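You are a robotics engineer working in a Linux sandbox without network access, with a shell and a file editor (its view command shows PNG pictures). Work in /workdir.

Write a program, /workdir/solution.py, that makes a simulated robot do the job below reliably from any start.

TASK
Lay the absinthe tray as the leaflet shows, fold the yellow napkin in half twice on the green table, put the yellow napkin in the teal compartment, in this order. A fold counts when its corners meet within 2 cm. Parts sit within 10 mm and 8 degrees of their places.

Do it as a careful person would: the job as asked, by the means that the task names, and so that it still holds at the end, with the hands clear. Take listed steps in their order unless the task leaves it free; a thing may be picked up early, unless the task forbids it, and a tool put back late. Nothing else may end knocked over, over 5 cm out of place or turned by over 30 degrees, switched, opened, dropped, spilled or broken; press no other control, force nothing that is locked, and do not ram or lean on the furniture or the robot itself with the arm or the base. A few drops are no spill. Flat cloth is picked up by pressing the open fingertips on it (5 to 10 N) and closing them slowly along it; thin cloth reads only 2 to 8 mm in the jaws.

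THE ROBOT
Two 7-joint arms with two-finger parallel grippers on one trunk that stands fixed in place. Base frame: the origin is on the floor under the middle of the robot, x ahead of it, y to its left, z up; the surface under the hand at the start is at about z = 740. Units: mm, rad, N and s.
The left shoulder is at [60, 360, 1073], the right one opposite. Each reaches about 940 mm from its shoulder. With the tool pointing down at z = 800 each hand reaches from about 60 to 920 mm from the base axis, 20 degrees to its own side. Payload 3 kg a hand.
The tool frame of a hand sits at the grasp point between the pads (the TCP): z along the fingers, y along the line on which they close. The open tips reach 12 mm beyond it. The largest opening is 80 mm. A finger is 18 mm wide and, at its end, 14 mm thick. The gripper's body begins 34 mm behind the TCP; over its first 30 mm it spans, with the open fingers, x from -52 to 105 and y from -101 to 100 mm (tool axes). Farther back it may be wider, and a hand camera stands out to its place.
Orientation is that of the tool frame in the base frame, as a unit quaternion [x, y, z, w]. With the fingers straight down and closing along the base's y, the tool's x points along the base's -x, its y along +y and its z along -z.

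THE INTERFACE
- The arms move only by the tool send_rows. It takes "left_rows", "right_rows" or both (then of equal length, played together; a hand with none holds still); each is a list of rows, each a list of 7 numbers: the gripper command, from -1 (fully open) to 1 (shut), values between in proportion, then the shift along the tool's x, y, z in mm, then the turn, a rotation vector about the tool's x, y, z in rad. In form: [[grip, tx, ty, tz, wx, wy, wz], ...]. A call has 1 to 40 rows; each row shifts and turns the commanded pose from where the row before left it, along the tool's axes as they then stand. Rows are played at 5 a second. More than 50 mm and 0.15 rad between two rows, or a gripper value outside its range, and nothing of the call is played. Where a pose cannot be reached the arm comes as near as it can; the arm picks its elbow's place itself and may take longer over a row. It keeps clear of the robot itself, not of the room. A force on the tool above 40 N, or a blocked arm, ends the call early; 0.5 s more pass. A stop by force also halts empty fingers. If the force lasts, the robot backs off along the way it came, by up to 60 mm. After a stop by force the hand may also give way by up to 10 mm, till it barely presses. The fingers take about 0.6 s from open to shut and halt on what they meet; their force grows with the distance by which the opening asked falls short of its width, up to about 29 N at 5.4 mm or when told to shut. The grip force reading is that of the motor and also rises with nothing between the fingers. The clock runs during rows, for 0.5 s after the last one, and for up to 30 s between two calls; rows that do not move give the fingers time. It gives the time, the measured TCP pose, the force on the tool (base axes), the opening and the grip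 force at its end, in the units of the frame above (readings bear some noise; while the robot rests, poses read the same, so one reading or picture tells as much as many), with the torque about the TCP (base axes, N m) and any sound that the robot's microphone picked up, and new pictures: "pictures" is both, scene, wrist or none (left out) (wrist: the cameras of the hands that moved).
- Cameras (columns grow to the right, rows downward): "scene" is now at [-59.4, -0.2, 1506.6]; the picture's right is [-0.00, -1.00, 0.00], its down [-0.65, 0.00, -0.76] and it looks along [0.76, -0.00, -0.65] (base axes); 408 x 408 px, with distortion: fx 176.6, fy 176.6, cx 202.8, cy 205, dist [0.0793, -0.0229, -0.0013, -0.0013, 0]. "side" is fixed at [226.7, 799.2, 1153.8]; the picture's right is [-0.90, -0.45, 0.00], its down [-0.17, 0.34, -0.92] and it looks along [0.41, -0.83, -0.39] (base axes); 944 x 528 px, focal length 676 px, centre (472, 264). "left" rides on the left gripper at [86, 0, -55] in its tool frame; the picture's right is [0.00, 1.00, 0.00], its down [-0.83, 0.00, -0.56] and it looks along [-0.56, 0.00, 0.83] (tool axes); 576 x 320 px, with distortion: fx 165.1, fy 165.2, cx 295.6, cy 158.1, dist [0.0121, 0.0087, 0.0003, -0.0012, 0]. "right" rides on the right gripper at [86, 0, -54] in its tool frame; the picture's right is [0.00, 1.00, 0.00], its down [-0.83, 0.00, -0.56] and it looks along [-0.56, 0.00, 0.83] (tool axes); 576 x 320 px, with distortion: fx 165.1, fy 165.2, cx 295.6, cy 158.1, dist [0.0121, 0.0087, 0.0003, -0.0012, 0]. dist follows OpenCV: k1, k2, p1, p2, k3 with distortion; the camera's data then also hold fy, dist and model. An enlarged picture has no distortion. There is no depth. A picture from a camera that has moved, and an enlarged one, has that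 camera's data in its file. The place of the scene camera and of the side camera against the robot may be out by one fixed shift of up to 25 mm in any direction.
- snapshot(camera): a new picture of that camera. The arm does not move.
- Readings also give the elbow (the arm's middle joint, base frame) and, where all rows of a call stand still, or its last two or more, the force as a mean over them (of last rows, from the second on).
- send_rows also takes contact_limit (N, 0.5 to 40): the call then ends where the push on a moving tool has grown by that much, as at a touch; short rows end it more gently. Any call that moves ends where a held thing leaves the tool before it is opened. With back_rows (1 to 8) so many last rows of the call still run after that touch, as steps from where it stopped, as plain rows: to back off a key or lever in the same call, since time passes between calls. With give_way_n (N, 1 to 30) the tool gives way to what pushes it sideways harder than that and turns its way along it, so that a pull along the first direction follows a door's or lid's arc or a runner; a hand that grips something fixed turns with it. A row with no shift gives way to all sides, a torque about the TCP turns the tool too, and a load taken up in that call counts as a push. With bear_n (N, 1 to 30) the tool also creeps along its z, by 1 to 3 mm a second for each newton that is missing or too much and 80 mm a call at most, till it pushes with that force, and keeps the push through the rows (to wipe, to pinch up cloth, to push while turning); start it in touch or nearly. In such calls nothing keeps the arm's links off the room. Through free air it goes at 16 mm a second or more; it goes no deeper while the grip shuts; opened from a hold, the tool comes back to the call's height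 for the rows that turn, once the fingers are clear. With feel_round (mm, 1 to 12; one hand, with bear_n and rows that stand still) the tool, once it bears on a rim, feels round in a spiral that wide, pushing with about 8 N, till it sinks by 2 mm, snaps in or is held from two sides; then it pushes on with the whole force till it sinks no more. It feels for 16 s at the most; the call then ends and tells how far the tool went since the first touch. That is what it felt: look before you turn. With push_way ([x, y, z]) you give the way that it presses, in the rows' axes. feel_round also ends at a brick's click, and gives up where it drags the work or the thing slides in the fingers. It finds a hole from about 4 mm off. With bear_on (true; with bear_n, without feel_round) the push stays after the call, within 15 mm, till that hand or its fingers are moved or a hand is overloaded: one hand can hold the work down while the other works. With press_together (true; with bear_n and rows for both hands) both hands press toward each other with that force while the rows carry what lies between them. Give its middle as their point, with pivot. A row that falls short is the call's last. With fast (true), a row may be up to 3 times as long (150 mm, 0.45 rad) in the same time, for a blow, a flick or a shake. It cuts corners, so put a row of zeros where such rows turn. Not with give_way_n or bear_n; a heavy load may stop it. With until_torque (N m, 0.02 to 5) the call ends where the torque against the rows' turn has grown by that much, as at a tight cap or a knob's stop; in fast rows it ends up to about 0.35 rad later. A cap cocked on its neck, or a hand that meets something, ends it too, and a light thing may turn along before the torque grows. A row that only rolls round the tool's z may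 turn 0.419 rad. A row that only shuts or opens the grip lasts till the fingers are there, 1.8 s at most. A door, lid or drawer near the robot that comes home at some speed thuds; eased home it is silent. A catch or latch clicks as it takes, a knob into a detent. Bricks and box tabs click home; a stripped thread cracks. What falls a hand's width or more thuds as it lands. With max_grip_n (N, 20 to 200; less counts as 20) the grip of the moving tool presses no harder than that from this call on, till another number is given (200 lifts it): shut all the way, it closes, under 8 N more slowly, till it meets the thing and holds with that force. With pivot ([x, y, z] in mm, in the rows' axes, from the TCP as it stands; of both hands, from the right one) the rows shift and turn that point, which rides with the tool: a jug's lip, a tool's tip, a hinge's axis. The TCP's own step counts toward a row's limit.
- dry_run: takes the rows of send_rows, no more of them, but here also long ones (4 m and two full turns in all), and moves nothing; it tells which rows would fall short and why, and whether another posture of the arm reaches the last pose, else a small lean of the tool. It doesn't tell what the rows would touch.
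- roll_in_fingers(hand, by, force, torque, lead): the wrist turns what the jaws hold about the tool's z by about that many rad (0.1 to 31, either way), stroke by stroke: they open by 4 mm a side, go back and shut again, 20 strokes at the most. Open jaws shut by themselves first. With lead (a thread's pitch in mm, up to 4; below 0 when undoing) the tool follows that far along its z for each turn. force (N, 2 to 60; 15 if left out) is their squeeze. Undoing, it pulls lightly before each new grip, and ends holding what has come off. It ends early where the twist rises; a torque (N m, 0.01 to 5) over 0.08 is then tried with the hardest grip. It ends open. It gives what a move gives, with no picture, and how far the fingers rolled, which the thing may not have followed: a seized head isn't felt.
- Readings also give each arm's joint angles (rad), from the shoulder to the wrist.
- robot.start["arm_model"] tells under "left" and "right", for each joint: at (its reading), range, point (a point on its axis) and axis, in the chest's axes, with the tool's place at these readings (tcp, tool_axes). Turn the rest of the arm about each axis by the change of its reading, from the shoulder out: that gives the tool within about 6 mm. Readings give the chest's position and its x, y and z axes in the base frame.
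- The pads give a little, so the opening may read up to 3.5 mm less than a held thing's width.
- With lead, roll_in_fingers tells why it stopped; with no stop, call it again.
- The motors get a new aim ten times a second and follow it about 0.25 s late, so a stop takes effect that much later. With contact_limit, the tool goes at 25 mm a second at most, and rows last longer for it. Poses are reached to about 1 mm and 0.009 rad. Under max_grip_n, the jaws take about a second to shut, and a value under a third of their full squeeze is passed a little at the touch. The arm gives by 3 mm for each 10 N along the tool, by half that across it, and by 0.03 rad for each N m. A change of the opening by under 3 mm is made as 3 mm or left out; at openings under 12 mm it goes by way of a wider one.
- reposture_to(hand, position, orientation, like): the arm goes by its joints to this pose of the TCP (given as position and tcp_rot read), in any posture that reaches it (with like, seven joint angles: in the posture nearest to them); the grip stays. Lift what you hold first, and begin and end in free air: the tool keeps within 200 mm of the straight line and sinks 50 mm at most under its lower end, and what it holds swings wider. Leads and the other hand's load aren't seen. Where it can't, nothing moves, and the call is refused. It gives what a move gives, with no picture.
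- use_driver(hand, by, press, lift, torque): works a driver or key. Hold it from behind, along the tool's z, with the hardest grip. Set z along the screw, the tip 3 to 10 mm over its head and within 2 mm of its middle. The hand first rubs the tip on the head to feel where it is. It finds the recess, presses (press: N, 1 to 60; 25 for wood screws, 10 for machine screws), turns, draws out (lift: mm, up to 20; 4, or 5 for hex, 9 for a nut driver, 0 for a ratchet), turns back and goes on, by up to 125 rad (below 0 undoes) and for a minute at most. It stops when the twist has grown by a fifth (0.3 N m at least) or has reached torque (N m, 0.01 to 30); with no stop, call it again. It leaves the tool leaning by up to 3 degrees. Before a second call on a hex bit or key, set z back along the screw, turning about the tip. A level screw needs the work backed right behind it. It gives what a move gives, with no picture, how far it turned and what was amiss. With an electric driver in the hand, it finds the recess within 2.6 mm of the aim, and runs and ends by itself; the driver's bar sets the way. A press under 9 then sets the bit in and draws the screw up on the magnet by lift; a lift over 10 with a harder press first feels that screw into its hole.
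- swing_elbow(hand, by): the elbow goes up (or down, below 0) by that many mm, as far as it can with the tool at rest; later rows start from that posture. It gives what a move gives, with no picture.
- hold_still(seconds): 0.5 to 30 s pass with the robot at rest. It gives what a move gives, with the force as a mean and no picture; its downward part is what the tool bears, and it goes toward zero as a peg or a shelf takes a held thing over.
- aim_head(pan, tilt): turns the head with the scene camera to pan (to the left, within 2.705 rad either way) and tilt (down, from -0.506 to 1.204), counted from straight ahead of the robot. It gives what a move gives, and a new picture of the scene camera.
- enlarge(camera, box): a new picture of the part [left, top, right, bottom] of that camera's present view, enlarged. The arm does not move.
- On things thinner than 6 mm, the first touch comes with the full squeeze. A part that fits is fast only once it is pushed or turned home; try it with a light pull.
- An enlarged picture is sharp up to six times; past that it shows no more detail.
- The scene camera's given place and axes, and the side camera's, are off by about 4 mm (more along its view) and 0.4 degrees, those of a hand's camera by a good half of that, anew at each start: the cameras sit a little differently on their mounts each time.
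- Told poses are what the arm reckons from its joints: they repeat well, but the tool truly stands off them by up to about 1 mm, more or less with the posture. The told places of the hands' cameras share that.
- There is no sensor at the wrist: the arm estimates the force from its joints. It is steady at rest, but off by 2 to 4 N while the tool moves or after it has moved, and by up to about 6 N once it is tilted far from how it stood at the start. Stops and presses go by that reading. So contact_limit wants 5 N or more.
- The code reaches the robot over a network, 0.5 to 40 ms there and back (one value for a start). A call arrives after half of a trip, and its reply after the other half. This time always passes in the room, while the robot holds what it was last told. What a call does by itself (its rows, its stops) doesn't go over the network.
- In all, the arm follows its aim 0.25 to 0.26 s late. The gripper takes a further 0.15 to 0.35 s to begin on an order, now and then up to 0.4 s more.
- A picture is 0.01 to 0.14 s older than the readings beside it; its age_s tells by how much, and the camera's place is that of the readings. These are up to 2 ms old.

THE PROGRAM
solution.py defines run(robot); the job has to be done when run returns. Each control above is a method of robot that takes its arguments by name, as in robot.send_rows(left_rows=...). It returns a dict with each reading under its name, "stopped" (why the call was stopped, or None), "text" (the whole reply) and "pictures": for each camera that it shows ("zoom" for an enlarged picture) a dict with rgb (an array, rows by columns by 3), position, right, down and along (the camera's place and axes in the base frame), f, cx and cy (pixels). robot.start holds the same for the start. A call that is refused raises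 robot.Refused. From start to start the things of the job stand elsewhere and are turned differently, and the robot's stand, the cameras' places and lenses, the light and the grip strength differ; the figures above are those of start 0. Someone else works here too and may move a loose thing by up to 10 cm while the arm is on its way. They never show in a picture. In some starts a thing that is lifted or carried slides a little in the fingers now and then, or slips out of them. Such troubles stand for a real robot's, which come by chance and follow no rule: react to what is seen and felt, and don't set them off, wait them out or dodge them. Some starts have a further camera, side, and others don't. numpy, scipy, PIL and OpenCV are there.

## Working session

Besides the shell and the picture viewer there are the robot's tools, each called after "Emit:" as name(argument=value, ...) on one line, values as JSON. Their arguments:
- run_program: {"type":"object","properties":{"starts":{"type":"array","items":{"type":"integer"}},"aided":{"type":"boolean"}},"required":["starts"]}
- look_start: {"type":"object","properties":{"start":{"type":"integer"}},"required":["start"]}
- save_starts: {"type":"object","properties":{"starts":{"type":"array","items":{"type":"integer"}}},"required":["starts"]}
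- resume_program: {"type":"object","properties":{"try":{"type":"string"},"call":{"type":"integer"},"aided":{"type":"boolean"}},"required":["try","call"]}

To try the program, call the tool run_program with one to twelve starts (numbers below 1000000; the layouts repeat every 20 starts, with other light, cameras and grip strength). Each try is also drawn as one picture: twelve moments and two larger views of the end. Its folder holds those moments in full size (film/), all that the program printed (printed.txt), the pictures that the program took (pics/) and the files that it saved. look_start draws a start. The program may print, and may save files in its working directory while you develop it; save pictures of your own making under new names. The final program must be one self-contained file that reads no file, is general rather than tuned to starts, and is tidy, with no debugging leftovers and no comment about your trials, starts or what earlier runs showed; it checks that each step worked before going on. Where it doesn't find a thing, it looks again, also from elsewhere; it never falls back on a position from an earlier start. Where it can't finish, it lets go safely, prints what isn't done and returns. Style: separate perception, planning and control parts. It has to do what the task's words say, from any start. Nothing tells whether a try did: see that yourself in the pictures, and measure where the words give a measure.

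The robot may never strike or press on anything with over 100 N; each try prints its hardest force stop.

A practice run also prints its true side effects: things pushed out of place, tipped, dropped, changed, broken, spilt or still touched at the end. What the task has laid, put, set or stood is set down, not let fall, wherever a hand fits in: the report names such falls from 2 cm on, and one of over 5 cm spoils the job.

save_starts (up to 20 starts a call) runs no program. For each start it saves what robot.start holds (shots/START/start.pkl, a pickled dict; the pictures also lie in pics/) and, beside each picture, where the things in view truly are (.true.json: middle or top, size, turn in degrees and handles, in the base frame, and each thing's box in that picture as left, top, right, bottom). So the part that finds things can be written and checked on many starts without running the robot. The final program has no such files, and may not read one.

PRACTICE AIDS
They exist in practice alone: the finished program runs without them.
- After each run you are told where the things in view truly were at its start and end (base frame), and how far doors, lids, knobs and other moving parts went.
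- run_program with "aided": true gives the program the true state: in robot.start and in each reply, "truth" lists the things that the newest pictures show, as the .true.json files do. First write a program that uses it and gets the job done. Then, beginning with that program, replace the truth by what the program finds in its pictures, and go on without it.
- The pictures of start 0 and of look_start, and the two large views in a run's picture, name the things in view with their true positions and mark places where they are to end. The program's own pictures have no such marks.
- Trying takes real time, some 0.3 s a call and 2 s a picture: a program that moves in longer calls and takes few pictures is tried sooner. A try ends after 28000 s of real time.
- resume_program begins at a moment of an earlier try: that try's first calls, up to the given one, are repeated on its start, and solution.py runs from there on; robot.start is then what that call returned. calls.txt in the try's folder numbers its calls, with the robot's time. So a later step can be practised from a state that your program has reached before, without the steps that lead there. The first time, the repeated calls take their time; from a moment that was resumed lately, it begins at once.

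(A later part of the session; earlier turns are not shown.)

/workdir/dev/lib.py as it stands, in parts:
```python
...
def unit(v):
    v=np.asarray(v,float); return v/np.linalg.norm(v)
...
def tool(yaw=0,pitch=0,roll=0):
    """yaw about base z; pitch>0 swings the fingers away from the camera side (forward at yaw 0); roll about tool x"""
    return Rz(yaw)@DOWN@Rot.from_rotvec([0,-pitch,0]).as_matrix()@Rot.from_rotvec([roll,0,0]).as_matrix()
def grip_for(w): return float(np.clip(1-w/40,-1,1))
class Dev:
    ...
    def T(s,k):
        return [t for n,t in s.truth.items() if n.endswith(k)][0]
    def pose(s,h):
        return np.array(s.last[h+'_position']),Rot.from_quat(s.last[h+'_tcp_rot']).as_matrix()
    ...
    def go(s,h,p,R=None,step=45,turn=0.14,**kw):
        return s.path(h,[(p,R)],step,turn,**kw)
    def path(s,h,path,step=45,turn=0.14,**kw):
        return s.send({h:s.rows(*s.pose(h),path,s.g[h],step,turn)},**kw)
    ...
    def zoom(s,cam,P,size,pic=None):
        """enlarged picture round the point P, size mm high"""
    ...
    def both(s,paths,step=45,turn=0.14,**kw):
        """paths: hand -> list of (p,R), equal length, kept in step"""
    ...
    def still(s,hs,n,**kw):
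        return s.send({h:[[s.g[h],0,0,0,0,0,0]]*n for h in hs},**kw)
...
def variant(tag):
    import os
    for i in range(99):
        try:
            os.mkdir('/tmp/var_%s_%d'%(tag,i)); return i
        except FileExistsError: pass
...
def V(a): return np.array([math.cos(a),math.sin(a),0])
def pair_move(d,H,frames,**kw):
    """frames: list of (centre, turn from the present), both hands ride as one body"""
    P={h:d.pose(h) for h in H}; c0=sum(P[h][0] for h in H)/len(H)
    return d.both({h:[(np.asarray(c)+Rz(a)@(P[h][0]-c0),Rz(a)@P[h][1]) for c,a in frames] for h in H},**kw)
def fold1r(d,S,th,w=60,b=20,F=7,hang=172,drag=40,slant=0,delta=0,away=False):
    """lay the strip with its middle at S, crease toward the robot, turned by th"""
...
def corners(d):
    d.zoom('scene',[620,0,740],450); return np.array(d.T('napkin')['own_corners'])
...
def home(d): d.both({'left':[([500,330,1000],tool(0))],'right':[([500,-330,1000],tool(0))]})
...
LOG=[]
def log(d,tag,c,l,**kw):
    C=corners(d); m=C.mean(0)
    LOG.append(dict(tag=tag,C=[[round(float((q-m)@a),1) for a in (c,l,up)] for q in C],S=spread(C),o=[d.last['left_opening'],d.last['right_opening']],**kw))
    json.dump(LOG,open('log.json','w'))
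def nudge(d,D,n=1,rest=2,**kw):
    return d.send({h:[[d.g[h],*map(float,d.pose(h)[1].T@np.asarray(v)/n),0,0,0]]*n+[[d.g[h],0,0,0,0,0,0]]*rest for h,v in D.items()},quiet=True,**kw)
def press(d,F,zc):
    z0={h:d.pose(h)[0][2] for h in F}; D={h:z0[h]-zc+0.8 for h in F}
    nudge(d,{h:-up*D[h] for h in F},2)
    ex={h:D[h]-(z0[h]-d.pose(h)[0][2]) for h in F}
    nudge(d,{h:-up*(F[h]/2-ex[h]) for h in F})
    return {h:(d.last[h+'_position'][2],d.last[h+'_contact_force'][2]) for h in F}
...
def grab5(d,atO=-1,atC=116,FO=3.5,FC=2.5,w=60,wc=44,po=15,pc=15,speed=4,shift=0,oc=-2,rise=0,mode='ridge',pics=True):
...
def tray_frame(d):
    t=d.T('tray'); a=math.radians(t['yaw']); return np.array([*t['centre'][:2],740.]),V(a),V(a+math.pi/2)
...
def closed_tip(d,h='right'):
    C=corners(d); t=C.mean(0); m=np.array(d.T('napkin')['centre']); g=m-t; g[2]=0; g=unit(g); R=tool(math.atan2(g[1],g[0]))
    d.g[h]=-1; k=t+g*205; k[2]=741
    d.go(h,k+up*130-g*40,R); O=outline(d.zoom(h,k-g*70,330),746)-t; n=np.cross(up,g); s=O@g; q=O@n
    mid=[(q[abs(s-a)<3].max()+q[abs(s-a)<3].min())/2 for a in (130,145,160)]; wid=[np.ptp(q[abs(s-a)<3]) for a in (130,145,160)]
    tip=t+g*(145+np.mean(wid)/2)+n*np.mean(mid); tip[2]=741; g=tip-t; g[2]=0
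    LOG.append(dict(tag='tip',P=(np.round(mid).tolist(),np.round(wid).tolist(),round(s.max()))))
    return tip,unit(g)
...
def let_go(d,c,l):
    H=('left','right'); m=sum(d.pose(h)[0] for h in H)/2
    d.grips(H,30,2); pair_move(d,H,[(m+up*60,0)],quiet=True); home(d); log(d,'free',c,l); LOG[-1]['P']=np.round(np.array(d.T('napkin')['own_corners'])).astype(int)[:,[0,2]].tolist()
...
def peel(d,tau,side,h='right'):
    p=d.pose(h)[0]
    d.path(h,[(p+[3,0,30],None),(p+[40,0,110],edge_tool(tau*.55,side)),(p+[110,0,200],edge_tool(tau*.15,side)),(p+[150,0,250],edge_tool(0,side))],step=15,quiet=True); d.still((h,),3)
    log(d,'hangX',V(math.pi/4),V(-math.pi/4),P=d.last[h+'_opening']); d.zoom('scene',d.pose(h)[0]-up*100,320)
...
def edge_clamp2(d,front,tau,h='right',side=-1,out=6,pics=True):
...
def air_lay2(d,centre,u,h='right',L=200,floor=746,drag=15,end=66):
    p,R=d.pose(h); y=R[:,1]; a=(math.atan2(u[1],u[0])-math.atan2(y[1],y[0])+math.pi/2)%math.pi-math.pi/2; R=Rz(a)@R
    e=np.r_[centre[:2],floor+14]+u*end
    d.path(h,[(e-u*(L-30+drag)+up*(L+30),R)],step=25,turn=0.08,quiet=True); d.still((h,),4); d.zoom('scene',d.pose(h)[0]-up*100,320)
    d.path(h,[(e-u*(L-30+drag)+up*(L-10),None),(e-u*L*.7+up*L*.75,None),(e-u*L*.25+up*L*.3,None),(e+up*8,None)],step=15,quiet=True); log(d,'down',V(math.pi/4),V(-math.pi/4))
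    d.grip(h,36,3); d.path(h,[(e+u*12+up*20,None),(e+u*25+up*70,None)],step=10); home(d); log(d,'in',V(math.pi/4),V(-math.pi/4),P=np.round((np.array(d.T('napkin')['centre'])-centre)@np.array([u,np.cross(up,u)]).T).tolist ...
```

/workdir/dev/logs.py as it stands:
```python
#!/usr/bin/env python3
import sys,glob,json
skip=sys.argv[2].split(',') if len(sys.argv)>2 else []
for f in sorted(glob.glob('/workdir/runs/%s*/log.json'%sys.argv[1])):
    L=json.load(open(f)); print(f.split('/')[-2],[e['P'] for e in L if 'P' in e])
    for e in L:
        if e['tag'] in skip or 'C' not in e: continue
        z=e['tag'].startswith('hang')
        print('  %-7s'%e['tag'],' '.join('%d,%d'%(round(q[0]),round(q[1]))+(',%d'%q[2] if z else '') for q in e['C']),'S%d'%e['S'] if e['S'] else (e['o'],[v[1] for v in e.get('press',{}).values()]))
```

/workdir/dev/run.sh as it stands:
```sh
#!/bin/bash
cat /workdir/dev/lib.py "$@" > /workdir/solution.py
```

```bash
cd /workdir; cat >> dev/lib.py <<'E'
def lay9(d,ho,hc,c,l,K,head,y0=0,roll=0,endz=8,slide=None):
    H=('left','right'); m=sum(d.pose(h)[0] for h in H)/2; m[2]=755.5
    pair_move(d,H,[(m-c*20+up*175,0)],step=15); d.still(H,2); nudge(d,{ho:-l*12,hc:l*12},12,rest=0,contact_limit=5)
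    c2=V(head+math.pi/4); l2=V(head-math.pi/4); turn=head+math.pi/4-math.atan2(c[1],c[0])
    e=np.r_[K[:2],755.5]-l2*80; m2=e-c2*95+l2*y0*.5
    pt=lambda x,y,z: m2+c2*x+l2*y+up*z
    a=pt(-115,y0*.5,185); b=m-c*20+up*185
    pair_move(d,H,[(b+(a-b)*t,turn*t) for t in (.25,.5,.75,1)],step=20,turn=0.07); d.still(H,3); log(d,'hang0',c2,l2)
    P={h:d.pose(h) for h in H}; c0=sum(P[h][0] for h in H)/2; ax=np.cross(up,c2)
    keys=((-115,y0*.5,140,0),(-105,y0*.5,130,0),(-10,0,max(55,endz+15),.6),(50,-y0*.3,endz,1),(95,-y0*.5,endz,1))
    d.both({h:[(pt(x,y,z)+P[h][0]-c0,Rot.from_rotvec(ax*roll*k).as_matrix()@P[h][1]) for x,y,z,k in keys] for h in H},step=15,quiet=True)
    log(d,'lay',c2,l2); return c2,l2
def stroke(d,c,l,D,F,tag,h='right',inset=45):
    X=corners(d).mean(0); g=unit(c+l); p=X+g*inset; p[2]=741; R=tool(math.atan2(g[1],g[0])); d.g[h]=grip_for(14)
    d.path(h,[(p+up*80,R),(p+up*28,R)],step=30); nudge(d,{h:-up*5}); P=press(d,{h:F},756)
    nudge(d,{h:D},6); log(d,tag+'a',c,l); nudge(d,{h:up*30},3,rest=0); log(d,tag,c,l,P=P[h])
def push_out2(d,front,over,h='right',w=44):
    tip,g=closed_tip(d,h); R=tool(math.atan2(g[1],g[0])); d.g[h]=grip_for(w); z=up*(753.5-741); a=tip+g*8+z; b=tip-g*(w/2-9)+z
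    d.path(h,[(a+up*50,R),(a+up*8,R)],step=25); d.go(h,a,step=4); got=[]
    for k in range(4):
        X=corners(d).mean(0); need=(X[0]-front+over)/g[0]; got.append(round(need))
        if need<3: break
        b=b-g*need; d.go(h,b,step=8)
    d.zoom(h,b,130); d.path(h,[(b+g*15,None),(b+g*15+up*120,None)],step=20)
    log(d,'push',V(math.pi/4),V(-math.pi/4),P=(got,np.round(corners(d).mean(0)-[front,X[1],740]).tolist()))
E
cat > dev/e38.py <<'E'
def run(robot):
    d=Dev(robot); d.zoom('scene',[650,-150,740],700); H=('left','right')
    v=variant('e38'); P=dict(rise=25,wc=46,FC=3,atC=128,atO=3,FO=7,oc=-1)
    front=d.T('table')['top'][0]-350
    fold1r(d,[front+165,0],math.radians(-45),away=True); home(d)
    log(d,'f1',V(math.pi/4),V(-math.pi/4),P=v)
    roll,endz=[(0,8),(.35,14),(.7,45)][v//4]
    c,l=lay9(d,*grab5(d,pics=False,**P),np.array([front+255,-70,0]),0,y0=[0,30][v%2],roll=roll,endz=endz)
    let_go(d,c,l); LOG[-1].pop('P'); d.zoom('scene',[front+100,-30,740],260)
    if v%4<2: stroke(d,c,l,c*6-l*[5,2][v%2],[1.5,5][v//4%2],'str')
    push_out2(d,front,36)
    tau=math.radians([21,32,45][v%3]); side=-1
    edge_clamp2(d,front,tau,side=side); peel(d,tau,side)
    o,ex,ey=tray_frame(d); air_lay2(d,o-ey*66,unit(-ex-ey))
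E
dev/run.sh dev/e38.py
```

```text
(no output)
```

Emit:
run_program(starts=[4,24,44,64,84,104,124,144,164,184,204,224], aided=true)

```text
start 4: the program ran to its end; ended at 132 s after 80 calls; force stops 0; side effects: none; picture: runs/055_start4/film.png
truly, at the start (base frame, mm): walnut serving tray middle [656.0, -367.0, 751.0], turned -104.0 degrees; corked water carafe middle [804.0, 340.0, 794.0], turned -155.0 degrees; green-rimmed saucer middle [481.0, 226.0, 749.0], turned 16.0 degrees; absinthe glass middle [694.0, 286.0, 803.0], turned -21.0 degrees; slotted spoon middle [551.0, 387.0, 760.0], turned 178.0 degrees; sugar cube middle [593.0, 309.0, 748.0], turned 170.0 degrees; yellow napkin middle [616.0, 4.0, 740.0], its own corners [[453.0, 154.0, 741.0], [466.0, -148.0, 741.0], [770.0, -140.0, 741.0], [756.0, 162.0, 741.0]], 100% lying open; green table top [770.0, 0.0, 740.0], turned -90.0 degrees; teal compartment top [592.0, -351.0, 746.0], turned -104.0 degrees; spoon rest middle [570.0, 386.0, 749.0], turned -92.0 degrees; leaflet middle [883.0, 65.0, 873.0], turned -88.0 degrees
truly, at the end (base frame, mm): walnut serving tray middle [656.0, -367.0, 751.0], turned -104.0 degrees; corked water carafe middle [804.0, 340.0, 794.0], turned -155.0 degrees; green-rimmed saucer middle [481.0, 226.0, 749.0], turned 16.0 degrees; absinthe glass middle [694.0, 286.0, 803.0], turned -21.0 degrees; slotted spoon middle [551.0, 387.0, 760.0], turned 178.0 degrees; sugar cube middle [593.0, 309.0, 748.0], turned 170.0 degrees; yellow napkin middle [582.0, -335.0, 750.0], its own corners [[549.0, -255.0, 755.0], [531.0, -260.0, 758.0], [532.0, -261.0, 757.0], [536.0, -259.0, 751.0]], 28% lying open; green table top [770.0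, 0.0, 740.0], turned -90.0 degrees; teal compartment top [592.0, -351.0, 746.0], turned -104.0 degrees; spoon rest middle [570.0, 386.0, 749.0], turned -92.0 degrees

start 24: the program ran to its end; ended at 145 s after 89 calls; force stops 0; side effects: none; picture: runs/055_start24/film.png
truly, at the start (base frame, mm): walnut serving tray middle [656.0, -367.0, 751.0], turned -104.0 degrees; corked water carafe middle [804.0, 340.0, 794.0], turned -155.0 degrees; green-rimmed saucer middle [481.0, 226.0, 749.0], turned 16.0 degrees; absinthe glass middle [694.0, 286.0, 803.0], turned -21.0 degrees; slotted spoon middle [551.0, 387.0, 760.0], turned 178.0 degrees; sugar cube middle [593.0, 308.0, 748.0], turned 170.0 degrees; yellow napkin middle [616.0, 4.0, 740.0], its own corners [[453.0, 154.0, 741.0], [466.0, -148.0, 741.0], [770.0, -141.0, 741.0], [756.0, 162.0, 741.0]], 100% lying open; green table top [770.0, 0.0, 740.0], turned -90.0 degrees; teal compartment top [591.0, -351.0, 746.0], turned -104.0 degrees; spoon rest middle [570.0, 386.0, 749.0], turned -92.0 degrees; leaflet middle [883.0, 65.0, 873.0], turned -88.0 degrees
truly, at the end (base frame, mm): walnut serving tray middle [656.0, -367.0, 751.0], turned -104.0 degrees; corked water carafe middle [804.0, 340.0, 794.0], turned -155.0 degrees; green-rimmed saucer middle [481.0, 226.0, 749.0], turned 16.0 degrees; absinthe glass middle [694.0, 286.0, 803.0], turned -21.0 degrees; slotted spoon middle [551.0, 387.0, 760.0], turned 178.0 degrees; sugar cube middle [593.0, 308.0, 748.0], turned 170.0 degrees; yellow napkin middle [568.0, -346.0, 749.0], its own corners [[542.0, -256.0, 747.0], [533.0, -262.0, 750.0], [529.0, -264.0, 748.0], [533.0, -259.0, 747.0]], 28% lying open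; green table top [770.0, 0.0, 740.0], turned -90.0 degrees; teal compartment top [591.0, -351.0, 746.0], turned -104.0 degrees; spoon rest middle [570.0, 386.0, 749.0], turned -92.0 degrees

start 44: the program ran to its end; ended at 154 s after 89 calls; force stops 0; side effects: none; picture: runs/055_start44/film.png
truly, at the start (base frame, mm): walnut serving tray middle [656.0, -367.0, 751.0], turned -104.0 degrees; corked water carafe middle [804.0, 340.0, 794.0], turned -155.0 degrees; green-rimmed saucer middle [481.0, 226.0, 749.0], turned 16.0 degrees; absinthe glass middle [694.0, 286.0, 803.0], turned -21.0 degrees; slotted spoon middle [551.0, 387.0, 760.0], turned 178.0 degrees; sugar cube middle [593.0, 308.0, 748.0], turned 170.0 degrees; yellow napkin middle [616.0, 4.0, 740.0], its own corners [[453.0, 154.0, 741.0], [466.0, -148.0, 741.0], [770.0, -141.0, 741.0], [756.0, 162.0, 741.0]], 100% lying open; green table top [770.0, 0.0, 740.0], turned -90.0 degrees; teal compartment top [591.0, -351.0, 746.0], turned -104.0 degrees; spoon rest middle [570.0, 386.0, 749.0], turned -92.0 degrees
truly, at the end (base frame, mm): walnut serving tray middle [656.0, -367.0, 751.0], turned -104.0 degrees; corked water carafe middle [804.0, 340.0, 794.0], turned -155.0 degrees; green-rimmed saucer middle [481.0, 226.0, 749.0], turned 16.0 degrees; absinthe glass middle [694.0, 286.0, 803.0], turned -21.0 degrees; slotted spoon middle [551.0, 387.0, 760.0], turned 178.0 degrees; sugar cube middle [593.0, 308.0, 748.0], turned 170.0 degrees; yellow napkin middle [572.0, -335.0, 757.0], its own corners [[550.0, -248.0, 747.0], [535.0, -259.0, 769.0], [514.0, -263.0, 763.0], [531.0, -256.0, 748.0]], 26% lying open; green table top [770.0, 0.0, 740.0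], turned -90.0 degrees; teal compartment top [591.0, -351.0, 746.0], turned -104.0 degrees; spoon rest middle [570.0, 386.0, 749.0], turned -92.0 degrees

start 64: the program ran to its end; ended at 140 s after 89 calls; force stops 0; side effects: none; picture: runs/055_start64/film.png
truly, at the start (base frame, mm): walnut serving tray middle [656.0, -367.0, 751.0], turned -104.0 degrees; corked water carafe middle [804.0, 340.0, 794.0], turned -155.0 degrees; green-rimmed saucer middle [481.0, 226.0, 749.0], turned 16.0 degrees; absinthe glass middle [694.0, 286.0, 803.0], turned -21.0 degrees; slotted spoon middle [551.0, 387.0, 760.0], turned 178.0 degrees; sugar cube middle [593.0, 308.0, 748.0], turned 170.0 degrees; yellow napkin middle [616.0, 4.0, 740.0], its own corners [[453.0, 154.0, 741.0], [466.0, -148.0, 741.0], [770.0, -141.0, 741.0], [756.0, 162.0, 741.0]], 100% lying open; green table top [770.0, 0.0, 740.0], turned -90.0 degrees; teal compartment top [591.0, -351.0, 746.0], turned -104.0 degrees; spoon rest middle [570.0, 386.0, 749.0], turned -92.0 degrees; leaflet middle [883.0, 65.0, 873.0], turned -88.0 degrees
truly, at the end (base frame, mm): walnut serving tray middle [656.0, -367.0, 751.0], turned -104.0 degrees; corked water carafe middle [804.0, 340.0, 794.0], turned -155.0 degrees; green-rimmed saucer middle [481.0, 226.0, 749.0], turned 16.0 degrees; absinthe glass middle [694.0, 286.0, 803.0], turned -21.0 degrees; slotted spoon middle [551.0, 387.0, 760.0], turned 178.0 degrees; sugar cube middle [593.0, 308.0, 748.0], turned 170.0 degrees; yellow napkin middle [589.0, -341.0, 750.0], its own corners [[553.0, -258.0, 747.0], [535.0, -262.0, 749.0], [533.0, -266.0, 748.0], [542.0, -265.0, 747.0]], 27% lying open; green table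 top [770.0, 0.0, 740.0], turned -90.0 degrees; teal compartment top [591.0, -351.0, 746.0], turned -104.0 degrees; spoon rest middle [570.0, 386.0, 749.0], turned -92.0 degrees

start 84: the program ran to its end; ended at 143 s after 82 calls; force stops 0; side effects: none; picture: runs/055_start84/film.png
truly, at the start (base frame, mm): walnut serving tray middle [656.0, -367.0, 751.0], turned -104.0 degrees; corked water carafe middle [804.0, 340.0, 794.0], turned -155.0 degrees; green-rimmed saucer middle [481.0, 226.0, 749.0], turned 16.0 degrees; absinthe glass middle [694.0, 286.0, 803.0], turned -21.0 degrees; slotted spoon middle [551.0, 387.0, 760.0], turned 178.0 degrees; sugar cube middle [593.0, 308.0, 748.0], turned 170.0 degrees; yellow napkin middle [616.0, 4.0, 740.0], its own corners [[453.0, 154.0, 741.0], [466.0, -148.0, 741.0], [770.0, -141.0, 741.0], [756.0, 162.0, 741.0]], 100% lying open; green table top [770.0, 0.0, 740.0], turned -90.0 degrees; teal compartment top [591.0, -351.0, 746.0], turned -104.0 degrees; spoon rest middle [570.0, 386.0, 749.0], turned -92.0 degrees; leaflet middle [883.0, 65.0, 873.0], turned -88.0 degrees
truly, at the end (base frame, mm): walnut serving tray middle [656.0, -367.0, 751.0], turned -104.0 degrees; corked water carafe middle [804.0, 340.0, 794.0], turned -155.0 degrees; green-rimmed saucer middle [481.0, 226.0, 749.0], turned 16.0 degrees; absinthe glass middle [694.0, 286.0, 803.0], turned -21.0 degrees; slotted spoon middle [551.0, 387.0, 760.0], turned 178.0 degrees; sugar cube middle [593.0, 308.0, 748.0], turned 170.0 degrees; yellow napkin middle [577.0, -342.0, 750.0], its own corners [[549.0, -251.0, 757.0], [540.0, -261.0, 755.0], [539.0, -263.0, 752.0], [540.0, -258.0, 750.0]], 28%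 lying open; green table top [770.0, 0.0, 740.0], turned -90.0 degrees; teal compartment top [591.0, -351.0, 746.0], turned -104.0 degrees; spoon rest middle [570.0, 386.0, 749.0], turned -92.0 degrees
STOP stopped in row 13 (left hand): the held thing left the tool; the commanded pose is now the

start 104: the program ran to its end; ended at 136 s after 82 calls; force stops 0; side effects: none; picture: runs/055_start104/film.png
truly, at the start (base frame, mm): walnut serving tray middle [656.0, -367.0, 751.0], turned -104.0 degrees; corked water carafe middle [804.0, 340.0, 794.0], turned -155.0 degrees; green-rimmed saucer middle [481.0, 226.0, 749.0], turned 16.0 degrees; absinthe glass middle [694.0, 286.0, 803.0], turned -21.0 degrees; slotted spoon middle [551.0, 387.0, 760.0], turned 178.0 degrees; sugar cube middle [593.0, 308.0, 748.0], turned 170.0 degrees; yellow napkin middle [616.0, 4.0, 740.0], its own corners [[453.0, 154.0, 741.0], [466.0, -148.0, 741.0], [770.0, -141.0, 741.0], [756.0, 162.0, 741.0]], 100% lying open; green table top [770.0, 0.0, 740.0], turned -90.0 degrees; teal compartment top [591.0, -351.0, 746.0], turned -104.0 degrees; leaflet middle [883.0, 65.0, 873.0], turned -88.0 degrees; spoon rest middle [570.0, 386.0, 749.0], turned -92.0 degrees
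truly, at the end (base frame, mm): walnut serving tray middle [656.0, -367.0, 751.0], turned -104.0 degrees; corked water carafe middle [804.0, 340.0, 794.0], turned -155.0 degrees; green-rimmed saucer middle [481.0, 226.0, 749.0], turned 16.0 degrees; absinthe glass middle [694.0, 286.0, 803.0], turned -21.0 degrees; slotted spoon middle [551.0, 387.0, 760.0], turned 178.0 degrees; sugar cube middle [593.0, 308.0, 748.0], turned 170.0 degrees; yellow napkin middle [557.0, -350.0, 753.0], its own corners [[545.0, -246.0, 747.0], [535.0, -264.0, 750.0], [528.0, -266.0, 750.0], [531.0, -261.0, 748.0]], 25% lying open; green table top [770.0, 0.0, 740.0], turned -90.0 degrees; teal compartment top [591.0, -351.0, 746.0], turned -104.0 degrees; spoon rest middle [570.0, 386.0, 749.0], turned -92.0 degrees

start 124: the program ran to its end; ended at 144 s after 89 calls; force stops 0; side effects: none; picture: runs/055_start124/film.png
truly, at the start (base frame, mm): walnut serving tray middle [656.0, -367.0, 751.0], turned -104.0 degrees; corked water carafe middle [804.0, 340.0, 794.0], turned -155.0 degrees; green-rimmed saucer middle [481.0, 226.0, 749.0], turned 16.0 degrees; absinthe glass middle [694.0, 286.0, 803.0], turned -21.0 degrees; slotted spoon middle [551.0, 387.0, 760.0], turned 178.0 degrees; sugar cube middle [593.0, 308.0, 748.0], turned 170.0 degrees; yellow napkin middle [616.0, 4.0, 740.0], its own corners [[453.0, 154.0, 741.0], [466.0, -148.0, 741.0], [770.0, -141.0, 741.0], [756.0, 162.0, 741.0]], 100% lying open; green table top [770.0, 0.0, 740.0], turned -90.0 degrees; teal compartment top [591.0, -351.0, 746.0], turned -104.0 degrees; spoon rest middle [570.0, 386.0, 749.0], turned -92.0 degrees
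truly, at the end (base frame, mm): walnut serving tray middle [656.0, -367.0, 751.0], turned -104.0 degrees; corked water carafe middle [804.0, 340.0, 794.0], turned -155.0 degrees; green-rimmed saucer middle [481.0, 226.0, 749.0], turned 16.0 degrees; absinthe glass middle [694.0, 286.0, 803.0], turned -21.0 degrees; slotted spoon middle [551.0, 387.0, 760.0], turned 178.0 degrees; sugar cube middle [593.0, 308.0, 748.0], turned 170.0 degrees; yellow napkin middle [581.0, -340.0, 750.0], its own corners [[547.0, -254.0, 747.0], [534.0, -259.0, 749.0], [535.0, -262.0, 748.0], [536.0, -262.0, 747.0]], 28% lying open; green table top [770.0, 0.0, 740.0], turned -90.0 degrees; teal compartment top [591.0, -351.0, 746.0], turned -104.0 degrees; spoon rest middle [570.0, 386.0, 749.0], turned -92.0 degrees

start 144: the program ran to its end; ended at 143 s after 80 calls; force stops 0; side effects: none; picture: runs/055_start144/film.png
truly, at the start (base frame, mm): walnut serving tray middle [656.0, -367.0, 751.0], turned -104.0 degrees; corked water carafe middle [804.0, 340.0, 794.0], turned -155.0 degrees; green-rimmed saucer middle [481.0, 226.0, 749.0], turned 16.0 degrees; absinthe glass middle [694.0, 286.0, 803.0], turned -21.0 degrees; slotted spoon middle [551.0, 387.0, 760.0], turned 178.0 degrees; sugar cube middle [593.0, 308.0, 748.0], turned 170.0 degrees; yellow napkin middle [616.0, 4.0, 740.0], its own corners [[453.0, 154.0, 741.0], [466.0, -148.0, 741.0], [770.0, -141.0, 741.0], [756.0, 162.0, 741.0]], 100% lying open; green table top [770.0, 0.0, 740.0], turned -90.0 degrees; teal compartment top [591.0, -351.0, 746.0], turned -104.0 degrees; spoon rest middle [570.0, 386.0, 749.0], turned -92.0 degrees; leaflet middle [883.0, 65.0, 873.0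], turned -88.0 degrees
truly, at the end (base frame, mm): walnut serving tray middle [656.0, -367.0, 751.0], turned -104.0 degrees; corked water carafe middle [804.0, 340.0, 794.0], turned -155.0 degrees; green-rimmed saucer middle [481.0, 226.0, 749.0], turned 16.0 degrees; absinthe glass middle [694.0, 286.0, 803.0], turned -21.0 degrees; slotted spoon middle [551.0, 387.0, 760.0], turned 178.0 degrees; sugar cube middle [593.0, 308.0, 748.0], turned 170.0 degrees; yellow napkin middle [585.0, -337.0, 750.0], its own corners [[546.0, -255.0, 754.0], [528.0, -264.0, 753.0], [531.0, -263.0, 752.0], [535.0, -262.0, 749.0]], 27% lying open; green table top [770.0, 0.0, 740.0], turned -90.0 degrees; teal compartment top [591.0, -351.0, 746.0], turned -104.0 degrees; spoon rest middle [570.0, 386.0, 749.0], turned -92.0 degrees

start 164: the program ran to its end; ended at 140 s after 80 calls; force stops 0; side effects: none; picture: runs/055_start164/film.png
truly, at the start (base frame, mm): walnut serving tray middle [656.0, -367.0, 751.0], turned -104.0 degrees; corked water carafe middle [804.0, 340.0, 794.0], turned -155.0 degrees; green-rimmed saucer middle [481.0, 226.0, 749.0], turned 16.0 degrees; absinthe glass middle [694.0, 286.0, 803.0], turned -21.0 degrees; slotted spoon middle [551.0, 387.0, 760.0], turned 178.0 degrees; sugar cube middle [593.0, 308.0, 748.0], turned 170.0 degrees; yellow napkin middle [616.0, 4.0, 740.0], its own corners [[453.0, 154.0, 741.0], [466.0, -148.0, 741.0], [770.0, -141.0, 741.0], [756.0, 162.0, 741.0]], 100% lying open; green table top [770.0, 0.0, 740.0], turned -90.0 degrees; teal compartment top [591.0, -351.0, 746.0], turned -104.0 degrees; spoon rest middle [570.0, 386.0, 749.0], turned -92.0 degrees
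truly, at the end (base frame, mm): walnut serving tray middle [656.0, -367.0, 751.0], turned -104.0 degrees; corked water carafe middle [804.0, 340.0, 794.0], turned -155.0 degrees; green-rimmed saucer middle [481.0, 226.0, 749.0], turned 16.0 degrees; absinthe glass middle [694.0, 286.0, 803.0], turned -21.0 degrees; slotted spoon middle [551.0, 387.0, 760.0], turned 178.0 degrees; sugar cube middle [593.0, 308.0, 748.0], turned 170.0 degrees; yellow napkin middle [575.0, -342.0, 749.0], its own corners [[546.0, -249.0, 747.0], [537.0, -257.0, 749.0], [538.0, -261.0, 748.0], [537.0, -257.0, 747.0]], 28% lying open; green table top [770.0, 0.0, 740.0], turned -90.0 degrees; teal compartment top [591.0, -351.0, 746.0], turned -104.0 degrees; spoon rest middle [570.0, 386.0, 749.0], turned -92.0 degrees

start 184: the program ran to its end; ended at 147 s after 89 calls; force stops 0; side effects: none; picture: runs/055_start184/film.png
truly, at the start (base frame, mm): walnut serving tray middle [656.0, -367.0, 751.0], turned -104.0 degrees; corked water carafe middle [804.0, 340.0, 794.0], turned -155.0 degrees; green-rimmed saucer middle [481.0, 226.0, 749.0], turned 16.0 degrees; absinthe glass middle [694.0, 286.0, 803.0], turned -21.0 degrees; slotted spoon middle [551.0, 387.0, 760.0], turned 178.0 degrees; sugar cube middle [593.0, 308.0, 748.0], turned 170.0 degrees; yellow napkin middle [616.0, 4.0, 740.0], its own corners [[453.0, 154.0, 741.0], [466.0, -148.0, 741.0], [770.0, -141.0, 741.0], [756.0, 162.0, 741.0]], 100% lying open; green table top [770.0, 0.0, 740.0], turned -90.0 degrees; teal compartment top [591.0, -351.0, 746.0], turned -104.0 degrees; spoon rest middle [570.0, 386.0, 749.0], turned -92.0 degrees
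truly, at the end (base frame, mm): walnut serving tray middle [656.0, -367.0, 751.0], turned -104.0 degrees; corked water carafe middle [804.0, 340.0, 794.0], turned -155.0 degrees; green-rimmed saucer middle [481.0, 226.0, 749.0], turned 16.0 degrees; absinthe glass middle [694.0, 286.0, 803.0], turned -21.0 degrees; slotted spoon middle [551.0, 387.0, 760.0], turned 178.0 degrees; sugar cube middle [593.0, 308.0, 748.0], turned 170.0 degrees; yellow napkin middle [597.0, -345.0, 749.0], its own corners [[550.0, -265.0, 747.0], [546.0, -274.0, 751.0], [543.0, -275.0, 749.0], [544.0, -273.0, 747.0]], 27% lying open; green table top [770.0, 0.0, 740.0], turned -90.0 degrees; teal compartment top [591.0, -351.0, 746.0], turned -104.0 degrees; spoon rest middle [570.0, 386.0, 749.0], turned -92.0 degrees

start 204: the program ran to its end; ended at 144 s after 89 calls; force stops 0; side effects: none; picture: runs/055_start204/film.png
truly, at the start (base frame, mm): walnut serving tray middle [656.0, -367.0, 751.0], turned -104.0 degrees; corked water carafe middle [804.0, 340.0, 794.0], turned -155.0 degrees; green-rimmed saucer middle [481.0, 226.0, 749.0], turned 16.0 degrees; absinthe glass middle [694.0, 286.0, 803.0], turned -21.0 degrees; slotted spoon middle [551.0, 387.0, 760.0], turned 178.0 degrees; sugar cube middle [593.0, 308.0, 748.0], turned 170.0 degrees; yellow napkin middle [616.0, 4.0, 740.0], its own corners [[453.0, 154.0, 741.0], [466.0, -148.0, 741.0], [770.0, -141.0, 741.0], [756.0, 162.0, 741.0]], 100% lying open; green table top [770.0, 0.0, 740.0], turned -90.0 degrees; teal compartment top [591.0, -351.0, 746.0], turned -104.0 degrees; spoon rest middle [570.0, 386.0, 749.0], turned -92.0 degrees; leaflet middle [883.0, 65.0, 873.0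], turned -88.0 degrees
truly, at the end (base frame, mm): walnut serving tray middle [656.0, -367.0, 751.0], turned -104.0 degrees; corked water carafe middle [804.0, 340.0, 794.0], turned -155.0 degrees; green-rimmed saucer middle [481.0, 226.0, 749.0], turned 16.0 degrees; absinthe glass middle [694.0, 286.0, 803.0], turned -21.0 degrees; slotted spoon middle [551.0, 387.0, 760.0], turned 178.0 degrees; sugar cube middle [593.0, 308.0, 748.0], turned 170.0 degrees; yellow napkin middle [579.0, -349.0, 751.0], its own corners [[553.0, -264.0, 747.0], [544.0, -262.0, 749.0], [542.0, -262.0, 748.0], [540.0, -269.0, 747.0]], 27% lying open; green table top [770.0, 0.0, 740.0], turned -90.0 degrees; teal compartment top [591.0, -351.0, 746.0], turned -104.0 degrees; spoon rest middle [570.0, 386.0, 749.0], turned -92.0 degrees

start 224: the program ran to its end; ended at 137 s after 80 calls; force stops 0; side effects: none; picture: runs/055_start224/film.png
truly, at the start (base frame, mm): walnut serving tray middle [656.0, -367.0, 751.0], turned -104.0 degrees; corked water carafe middle [804.0, 340.0, 794.0], turned -155.0 degrees; green-rimmed saucer middle [481.0, 226.0, 749.0], turned 16.0 degrees; absinthe glass middle [694.0, 286.0, 803.0], turned -21.0 degrees; slotted spoon middle [551.0, 387.0, 760.0], turned 178.0 degrees; sugar cube middle [593.0, 309.0, 748.0], turned 170.0 degrees; yellow napkin middle [616.0, 4.0, 740.0], its own corners [[453.0, 154.0, 741.0], [466.0, -148.0, 741.0], [770.0, -140.0, 741.0], [756.0, 162.0, 741.0]], 100% lying open; green table top [770.0, 0.0, 740.0], turned -90.0 degrees; teal compartment top [592.0, -351.0, 746.0], turned -104.0 degrees; spoon rest middle [570.0, 386.0, 749.0], turned -92.0 degrees; leaflet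 middle [883.0, 65.0, 873.0], turned -88.0 degrees
truly, at the end (base frame, mm): walnut serving tray middle [656.0, -367.0, 751.0], turned -104.0 degrees; corked water carafe middle [804.0, 340.0, 794.0], turned -155.0 degrees; green-rimmed saucer middle [481.0, 226.0, 749.0], turned 16.0 degrees; absinthe glass middle [694.0, 286.0, 803.0], turned -21.0 degrees; slotted spoon middle [551.0, 387.0, 760.0], turned 178.0 degrees; sugar cube middle [593.0, 309.0, 748.0], turned 170.0 degrees; yellow napkin middle [574.0, -346.0, 749.0], its own corners [[554.0, -258.0, 747.0], [540.0, -266.0, 760.0], [541.0, -264.0, 758.0], [539.0, -261.0, 748.0]], 27% lying open; green table top [770.0, 0.0, 740.0], turned -90.0 degrees; teal compartment top [592.0, -351.0, 746.0], turned -104.0 degrees; spoon rest middle [570.0, 386.0, 749.0], turned -92.0 degrees
```

```bash
cd /workdir; python3 dev/logs.py 055 shut,f1,lay,down,hang0,stra,clamp | cut -c1-190
```

```text
055_start104 [11, [[2.0, 3.0, 3.0], [182.0, 144.0, 114.0], 211], [[89, 27, 5, 1], [-36.0, -0.0, 1.0]], 4.2, 3.3, [19.0, 29.0]]
  free    4,-8 -1,-2 -2,8 0,2 S17
  push    6,-6 0,-2 -4,6 -1,2 S16
  hangX   5,-7,1 2,-1,3 -4,5,-1 -3,2,-2 S15
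  in      17,-2 -3,4 -10,0 -4,-1 S26
055_start124 [1, [756.6, 2.7], [[1.0, 1.0, 1.0], [183.0, 152.0, 117.0], 212], [[104, 24, 1], [-34.0, 0.0, 1.0]], 3.2, 3.2, [15.0, 4.0]]
  free    8,-5 -4,-2 -4,2 0,5 S13
  str     8,-5 -4,-2 -4,2 0,6 S14
  push    8,-5 -4,-2 -4,2 0,5 S13
  hangX   6,-6,-6 0,2,9 -2,2,1 -3,2,-4 S18
  in      10,3 -3,-3 -4,0 -3,0 S14
055_start144 [10, [[-3.0, -1.0, 1.0], [176.0, 139.0, 103.0], 207], [[80, 17, 0], [-36.0, 0.0, 1.0]], 4.5, 3.6, [16.0, -1.0]]
  free    9,-7 -7,1 -4,3 2,4 S18
  push    9,-6 -7,1 -4,2 2,4 S17
  hangX   7,-9,-4 -3,5,7 -3,2,1 -2,2,-4 S21
  in      12,4 -7,-3 -4,-1 -1,1 S20
055_start164 [7, [[-3.0, -2.0, 1.0], [178.0, 144.0, 109.0], 210], [[98, 20, -1], [-36.0, 0.0, 1.0]], 4.6, 3.4, [16.0, 10.0]]
  free    5,-6 -4,-1 -1,5 0,3 S12
  push    6,-5 -4,-1 -2,4 0,2 S12
  hangX   5,-7,-2 0,3,6 -3,2,-2 -2,2,-1 S14
  in      10,0 -2,-1 -5,2 -2,-1 S14
055_start184 [5, [755.7, 6.1], [[1.0, 2.0, 3.0], [185.0, 151.0, 116.0], 213], [[101, 30, 2], [-25.0, -2.0, 1.0]], 3.4, 3.1, [3.0, -7.0]]
  free    6,-4 -2,-2 -3,3 -1,3 S11
  str     6,-3 -2,-2 -2,3 -2,2 S10
  push    6,-4 -2,-2 -2,3 -2,3 S11
  hangX   4,-6,0 1,1,3 -3,3,-1 -2,2,-2 S11
  in      8,-2 -1,2 -4,0 -2,0 S12
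055_start204 [0, [755.8, 3.6], [[-5.0, 0.0, 1.0], [169.0, 126.0, 92.0], 201], [[103, 13, 1], [-35.0, 0.0, 1.0]], 3.2, 3.2, [8.0, 10.0]]
  free    5,-4 -5,-1 -2,0 2,4 S10
  str     5,-4 -5,-1 -2,0 2,4 S10
  push    6,-3 -4,-1 -2,0 0,4 S10
  hangX   5,-6,-9 1,1,9 -2,3,4 -4,3,-5 S20
  in      6,6 1,-2 0,-4 -7,0 S13
055_start224 [3, [[-5.0, -2.0, 0.0], [185.0, 149.0, 112.0], 211], [[95, 23, -1], [-36.0, 0.0, 2.0]], 3.2, 3.0, [14.0, 13.0]]
  free    7,-8 -5,2 -2,4 0,2 S16
  push    8,-7 -5,1 -2,4 -1,2 S16
  hangX   7,-8,-7 0,2,8 -2,3,1 -4,3,-2 S19
  in      10,4 -5,0 -3,0 -2,-4 S20
055_start24 [4, [755.3, 5.5], [[8.0, 6.0, 3.0], [141.0, 112.0, 84.0], 199], [[102, 10, 1], [-35.0, 0.0, 1.0]], 3.5, 3.1, [17.0, 18.0]]
  free    7,-6 -4,-2 -3,4 0,3 S14
  str     7,-6 -4,-2 -3,4 0,4 S14
  push    8,-2 -3,-3 -5,2 0,3 S13
  hangX   4,-6,-5 2,0,7 -3,3,0 -3,2,-1 S14
  in      8,2 -2,0 -6,-1 0,-2 S15
055_start4 [6, [[-5.0, -7.0, -5.0], [180.0, 152.0, 117.0], 209], [[98, 22, -1], [-36.0, 0.0, 2.0]], 3.2, 3.1, [19.0, 0.0]]
  free    6,-8 -6,2 -3,4 2,1 S16
  push    7,-7 -6,2 -3,5 2,0 S16
  hangX   8,-9,-9 -3,5,11 -3,3,3 -2,1,-4 S27
  in      11,6 -5,-3 -5,-2 -1,0 S18
055_start44 [8, [756.3, 3.2], [[-6.0, -11.0, -14.0], [172.0, 139.0, 112.0], 187], [[100, 43, 1], [-35.0, 0.0, -1.0]], 3.8, 3.2, [24.0, 9.0]]
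  free    19,-9 -14,-4 -22,9 18,4 S44
  str     19,-9 -14,-4 -23,8 19,5 S45
  push    19,-9 -14,-4 -22,8 18,5 S44
  hangX   16,-13,-9 -5,9,14 -19,9,9 8,-5,-15 S45
  in      18,6 0,4 -18,-8 -1,-1 S42
055_start64 [9, [755.9, 2.5], [[-4.0, -5.0, -4.0], [175.0, 141.0, 110.0], 207], [[86, 21, -1], [-37.0, 0.0, 0.0]], 3.0, 2.7, [10.0, -3.0]]
  free    8,-6 -5,-3 -5,6 3,3 S17
  str     8,-5 -5,-3 -5,5 2,3 S17
  push    8,-5 -5,-3 -5,5 2,3 S17
  hangX   7,-8,-9 0,2,12 -5,5,3 -2,1,-6 S24
  in      12,5 -4,-5 -8,-3 -1,2 S21
055_start84 [2, [[-6.0, -7.0, -4.0], [186.0, 156.0, 117.0], 209], [[98, 25, 1], [-34.0, 0.0, 2.0]], 3.6, 3.2, [15.0, 8.0]]
  free    6,-8 -5,1 -2,5 1,2 S15
  push    7,-6 -6,0 -3,5 1,1 S15
  hangX   6,-7,1 0,2,4 -5,5,-2 -1,1,-2 S16
  in      10,0 -3,0 -6,1 -1,-2 S16
```

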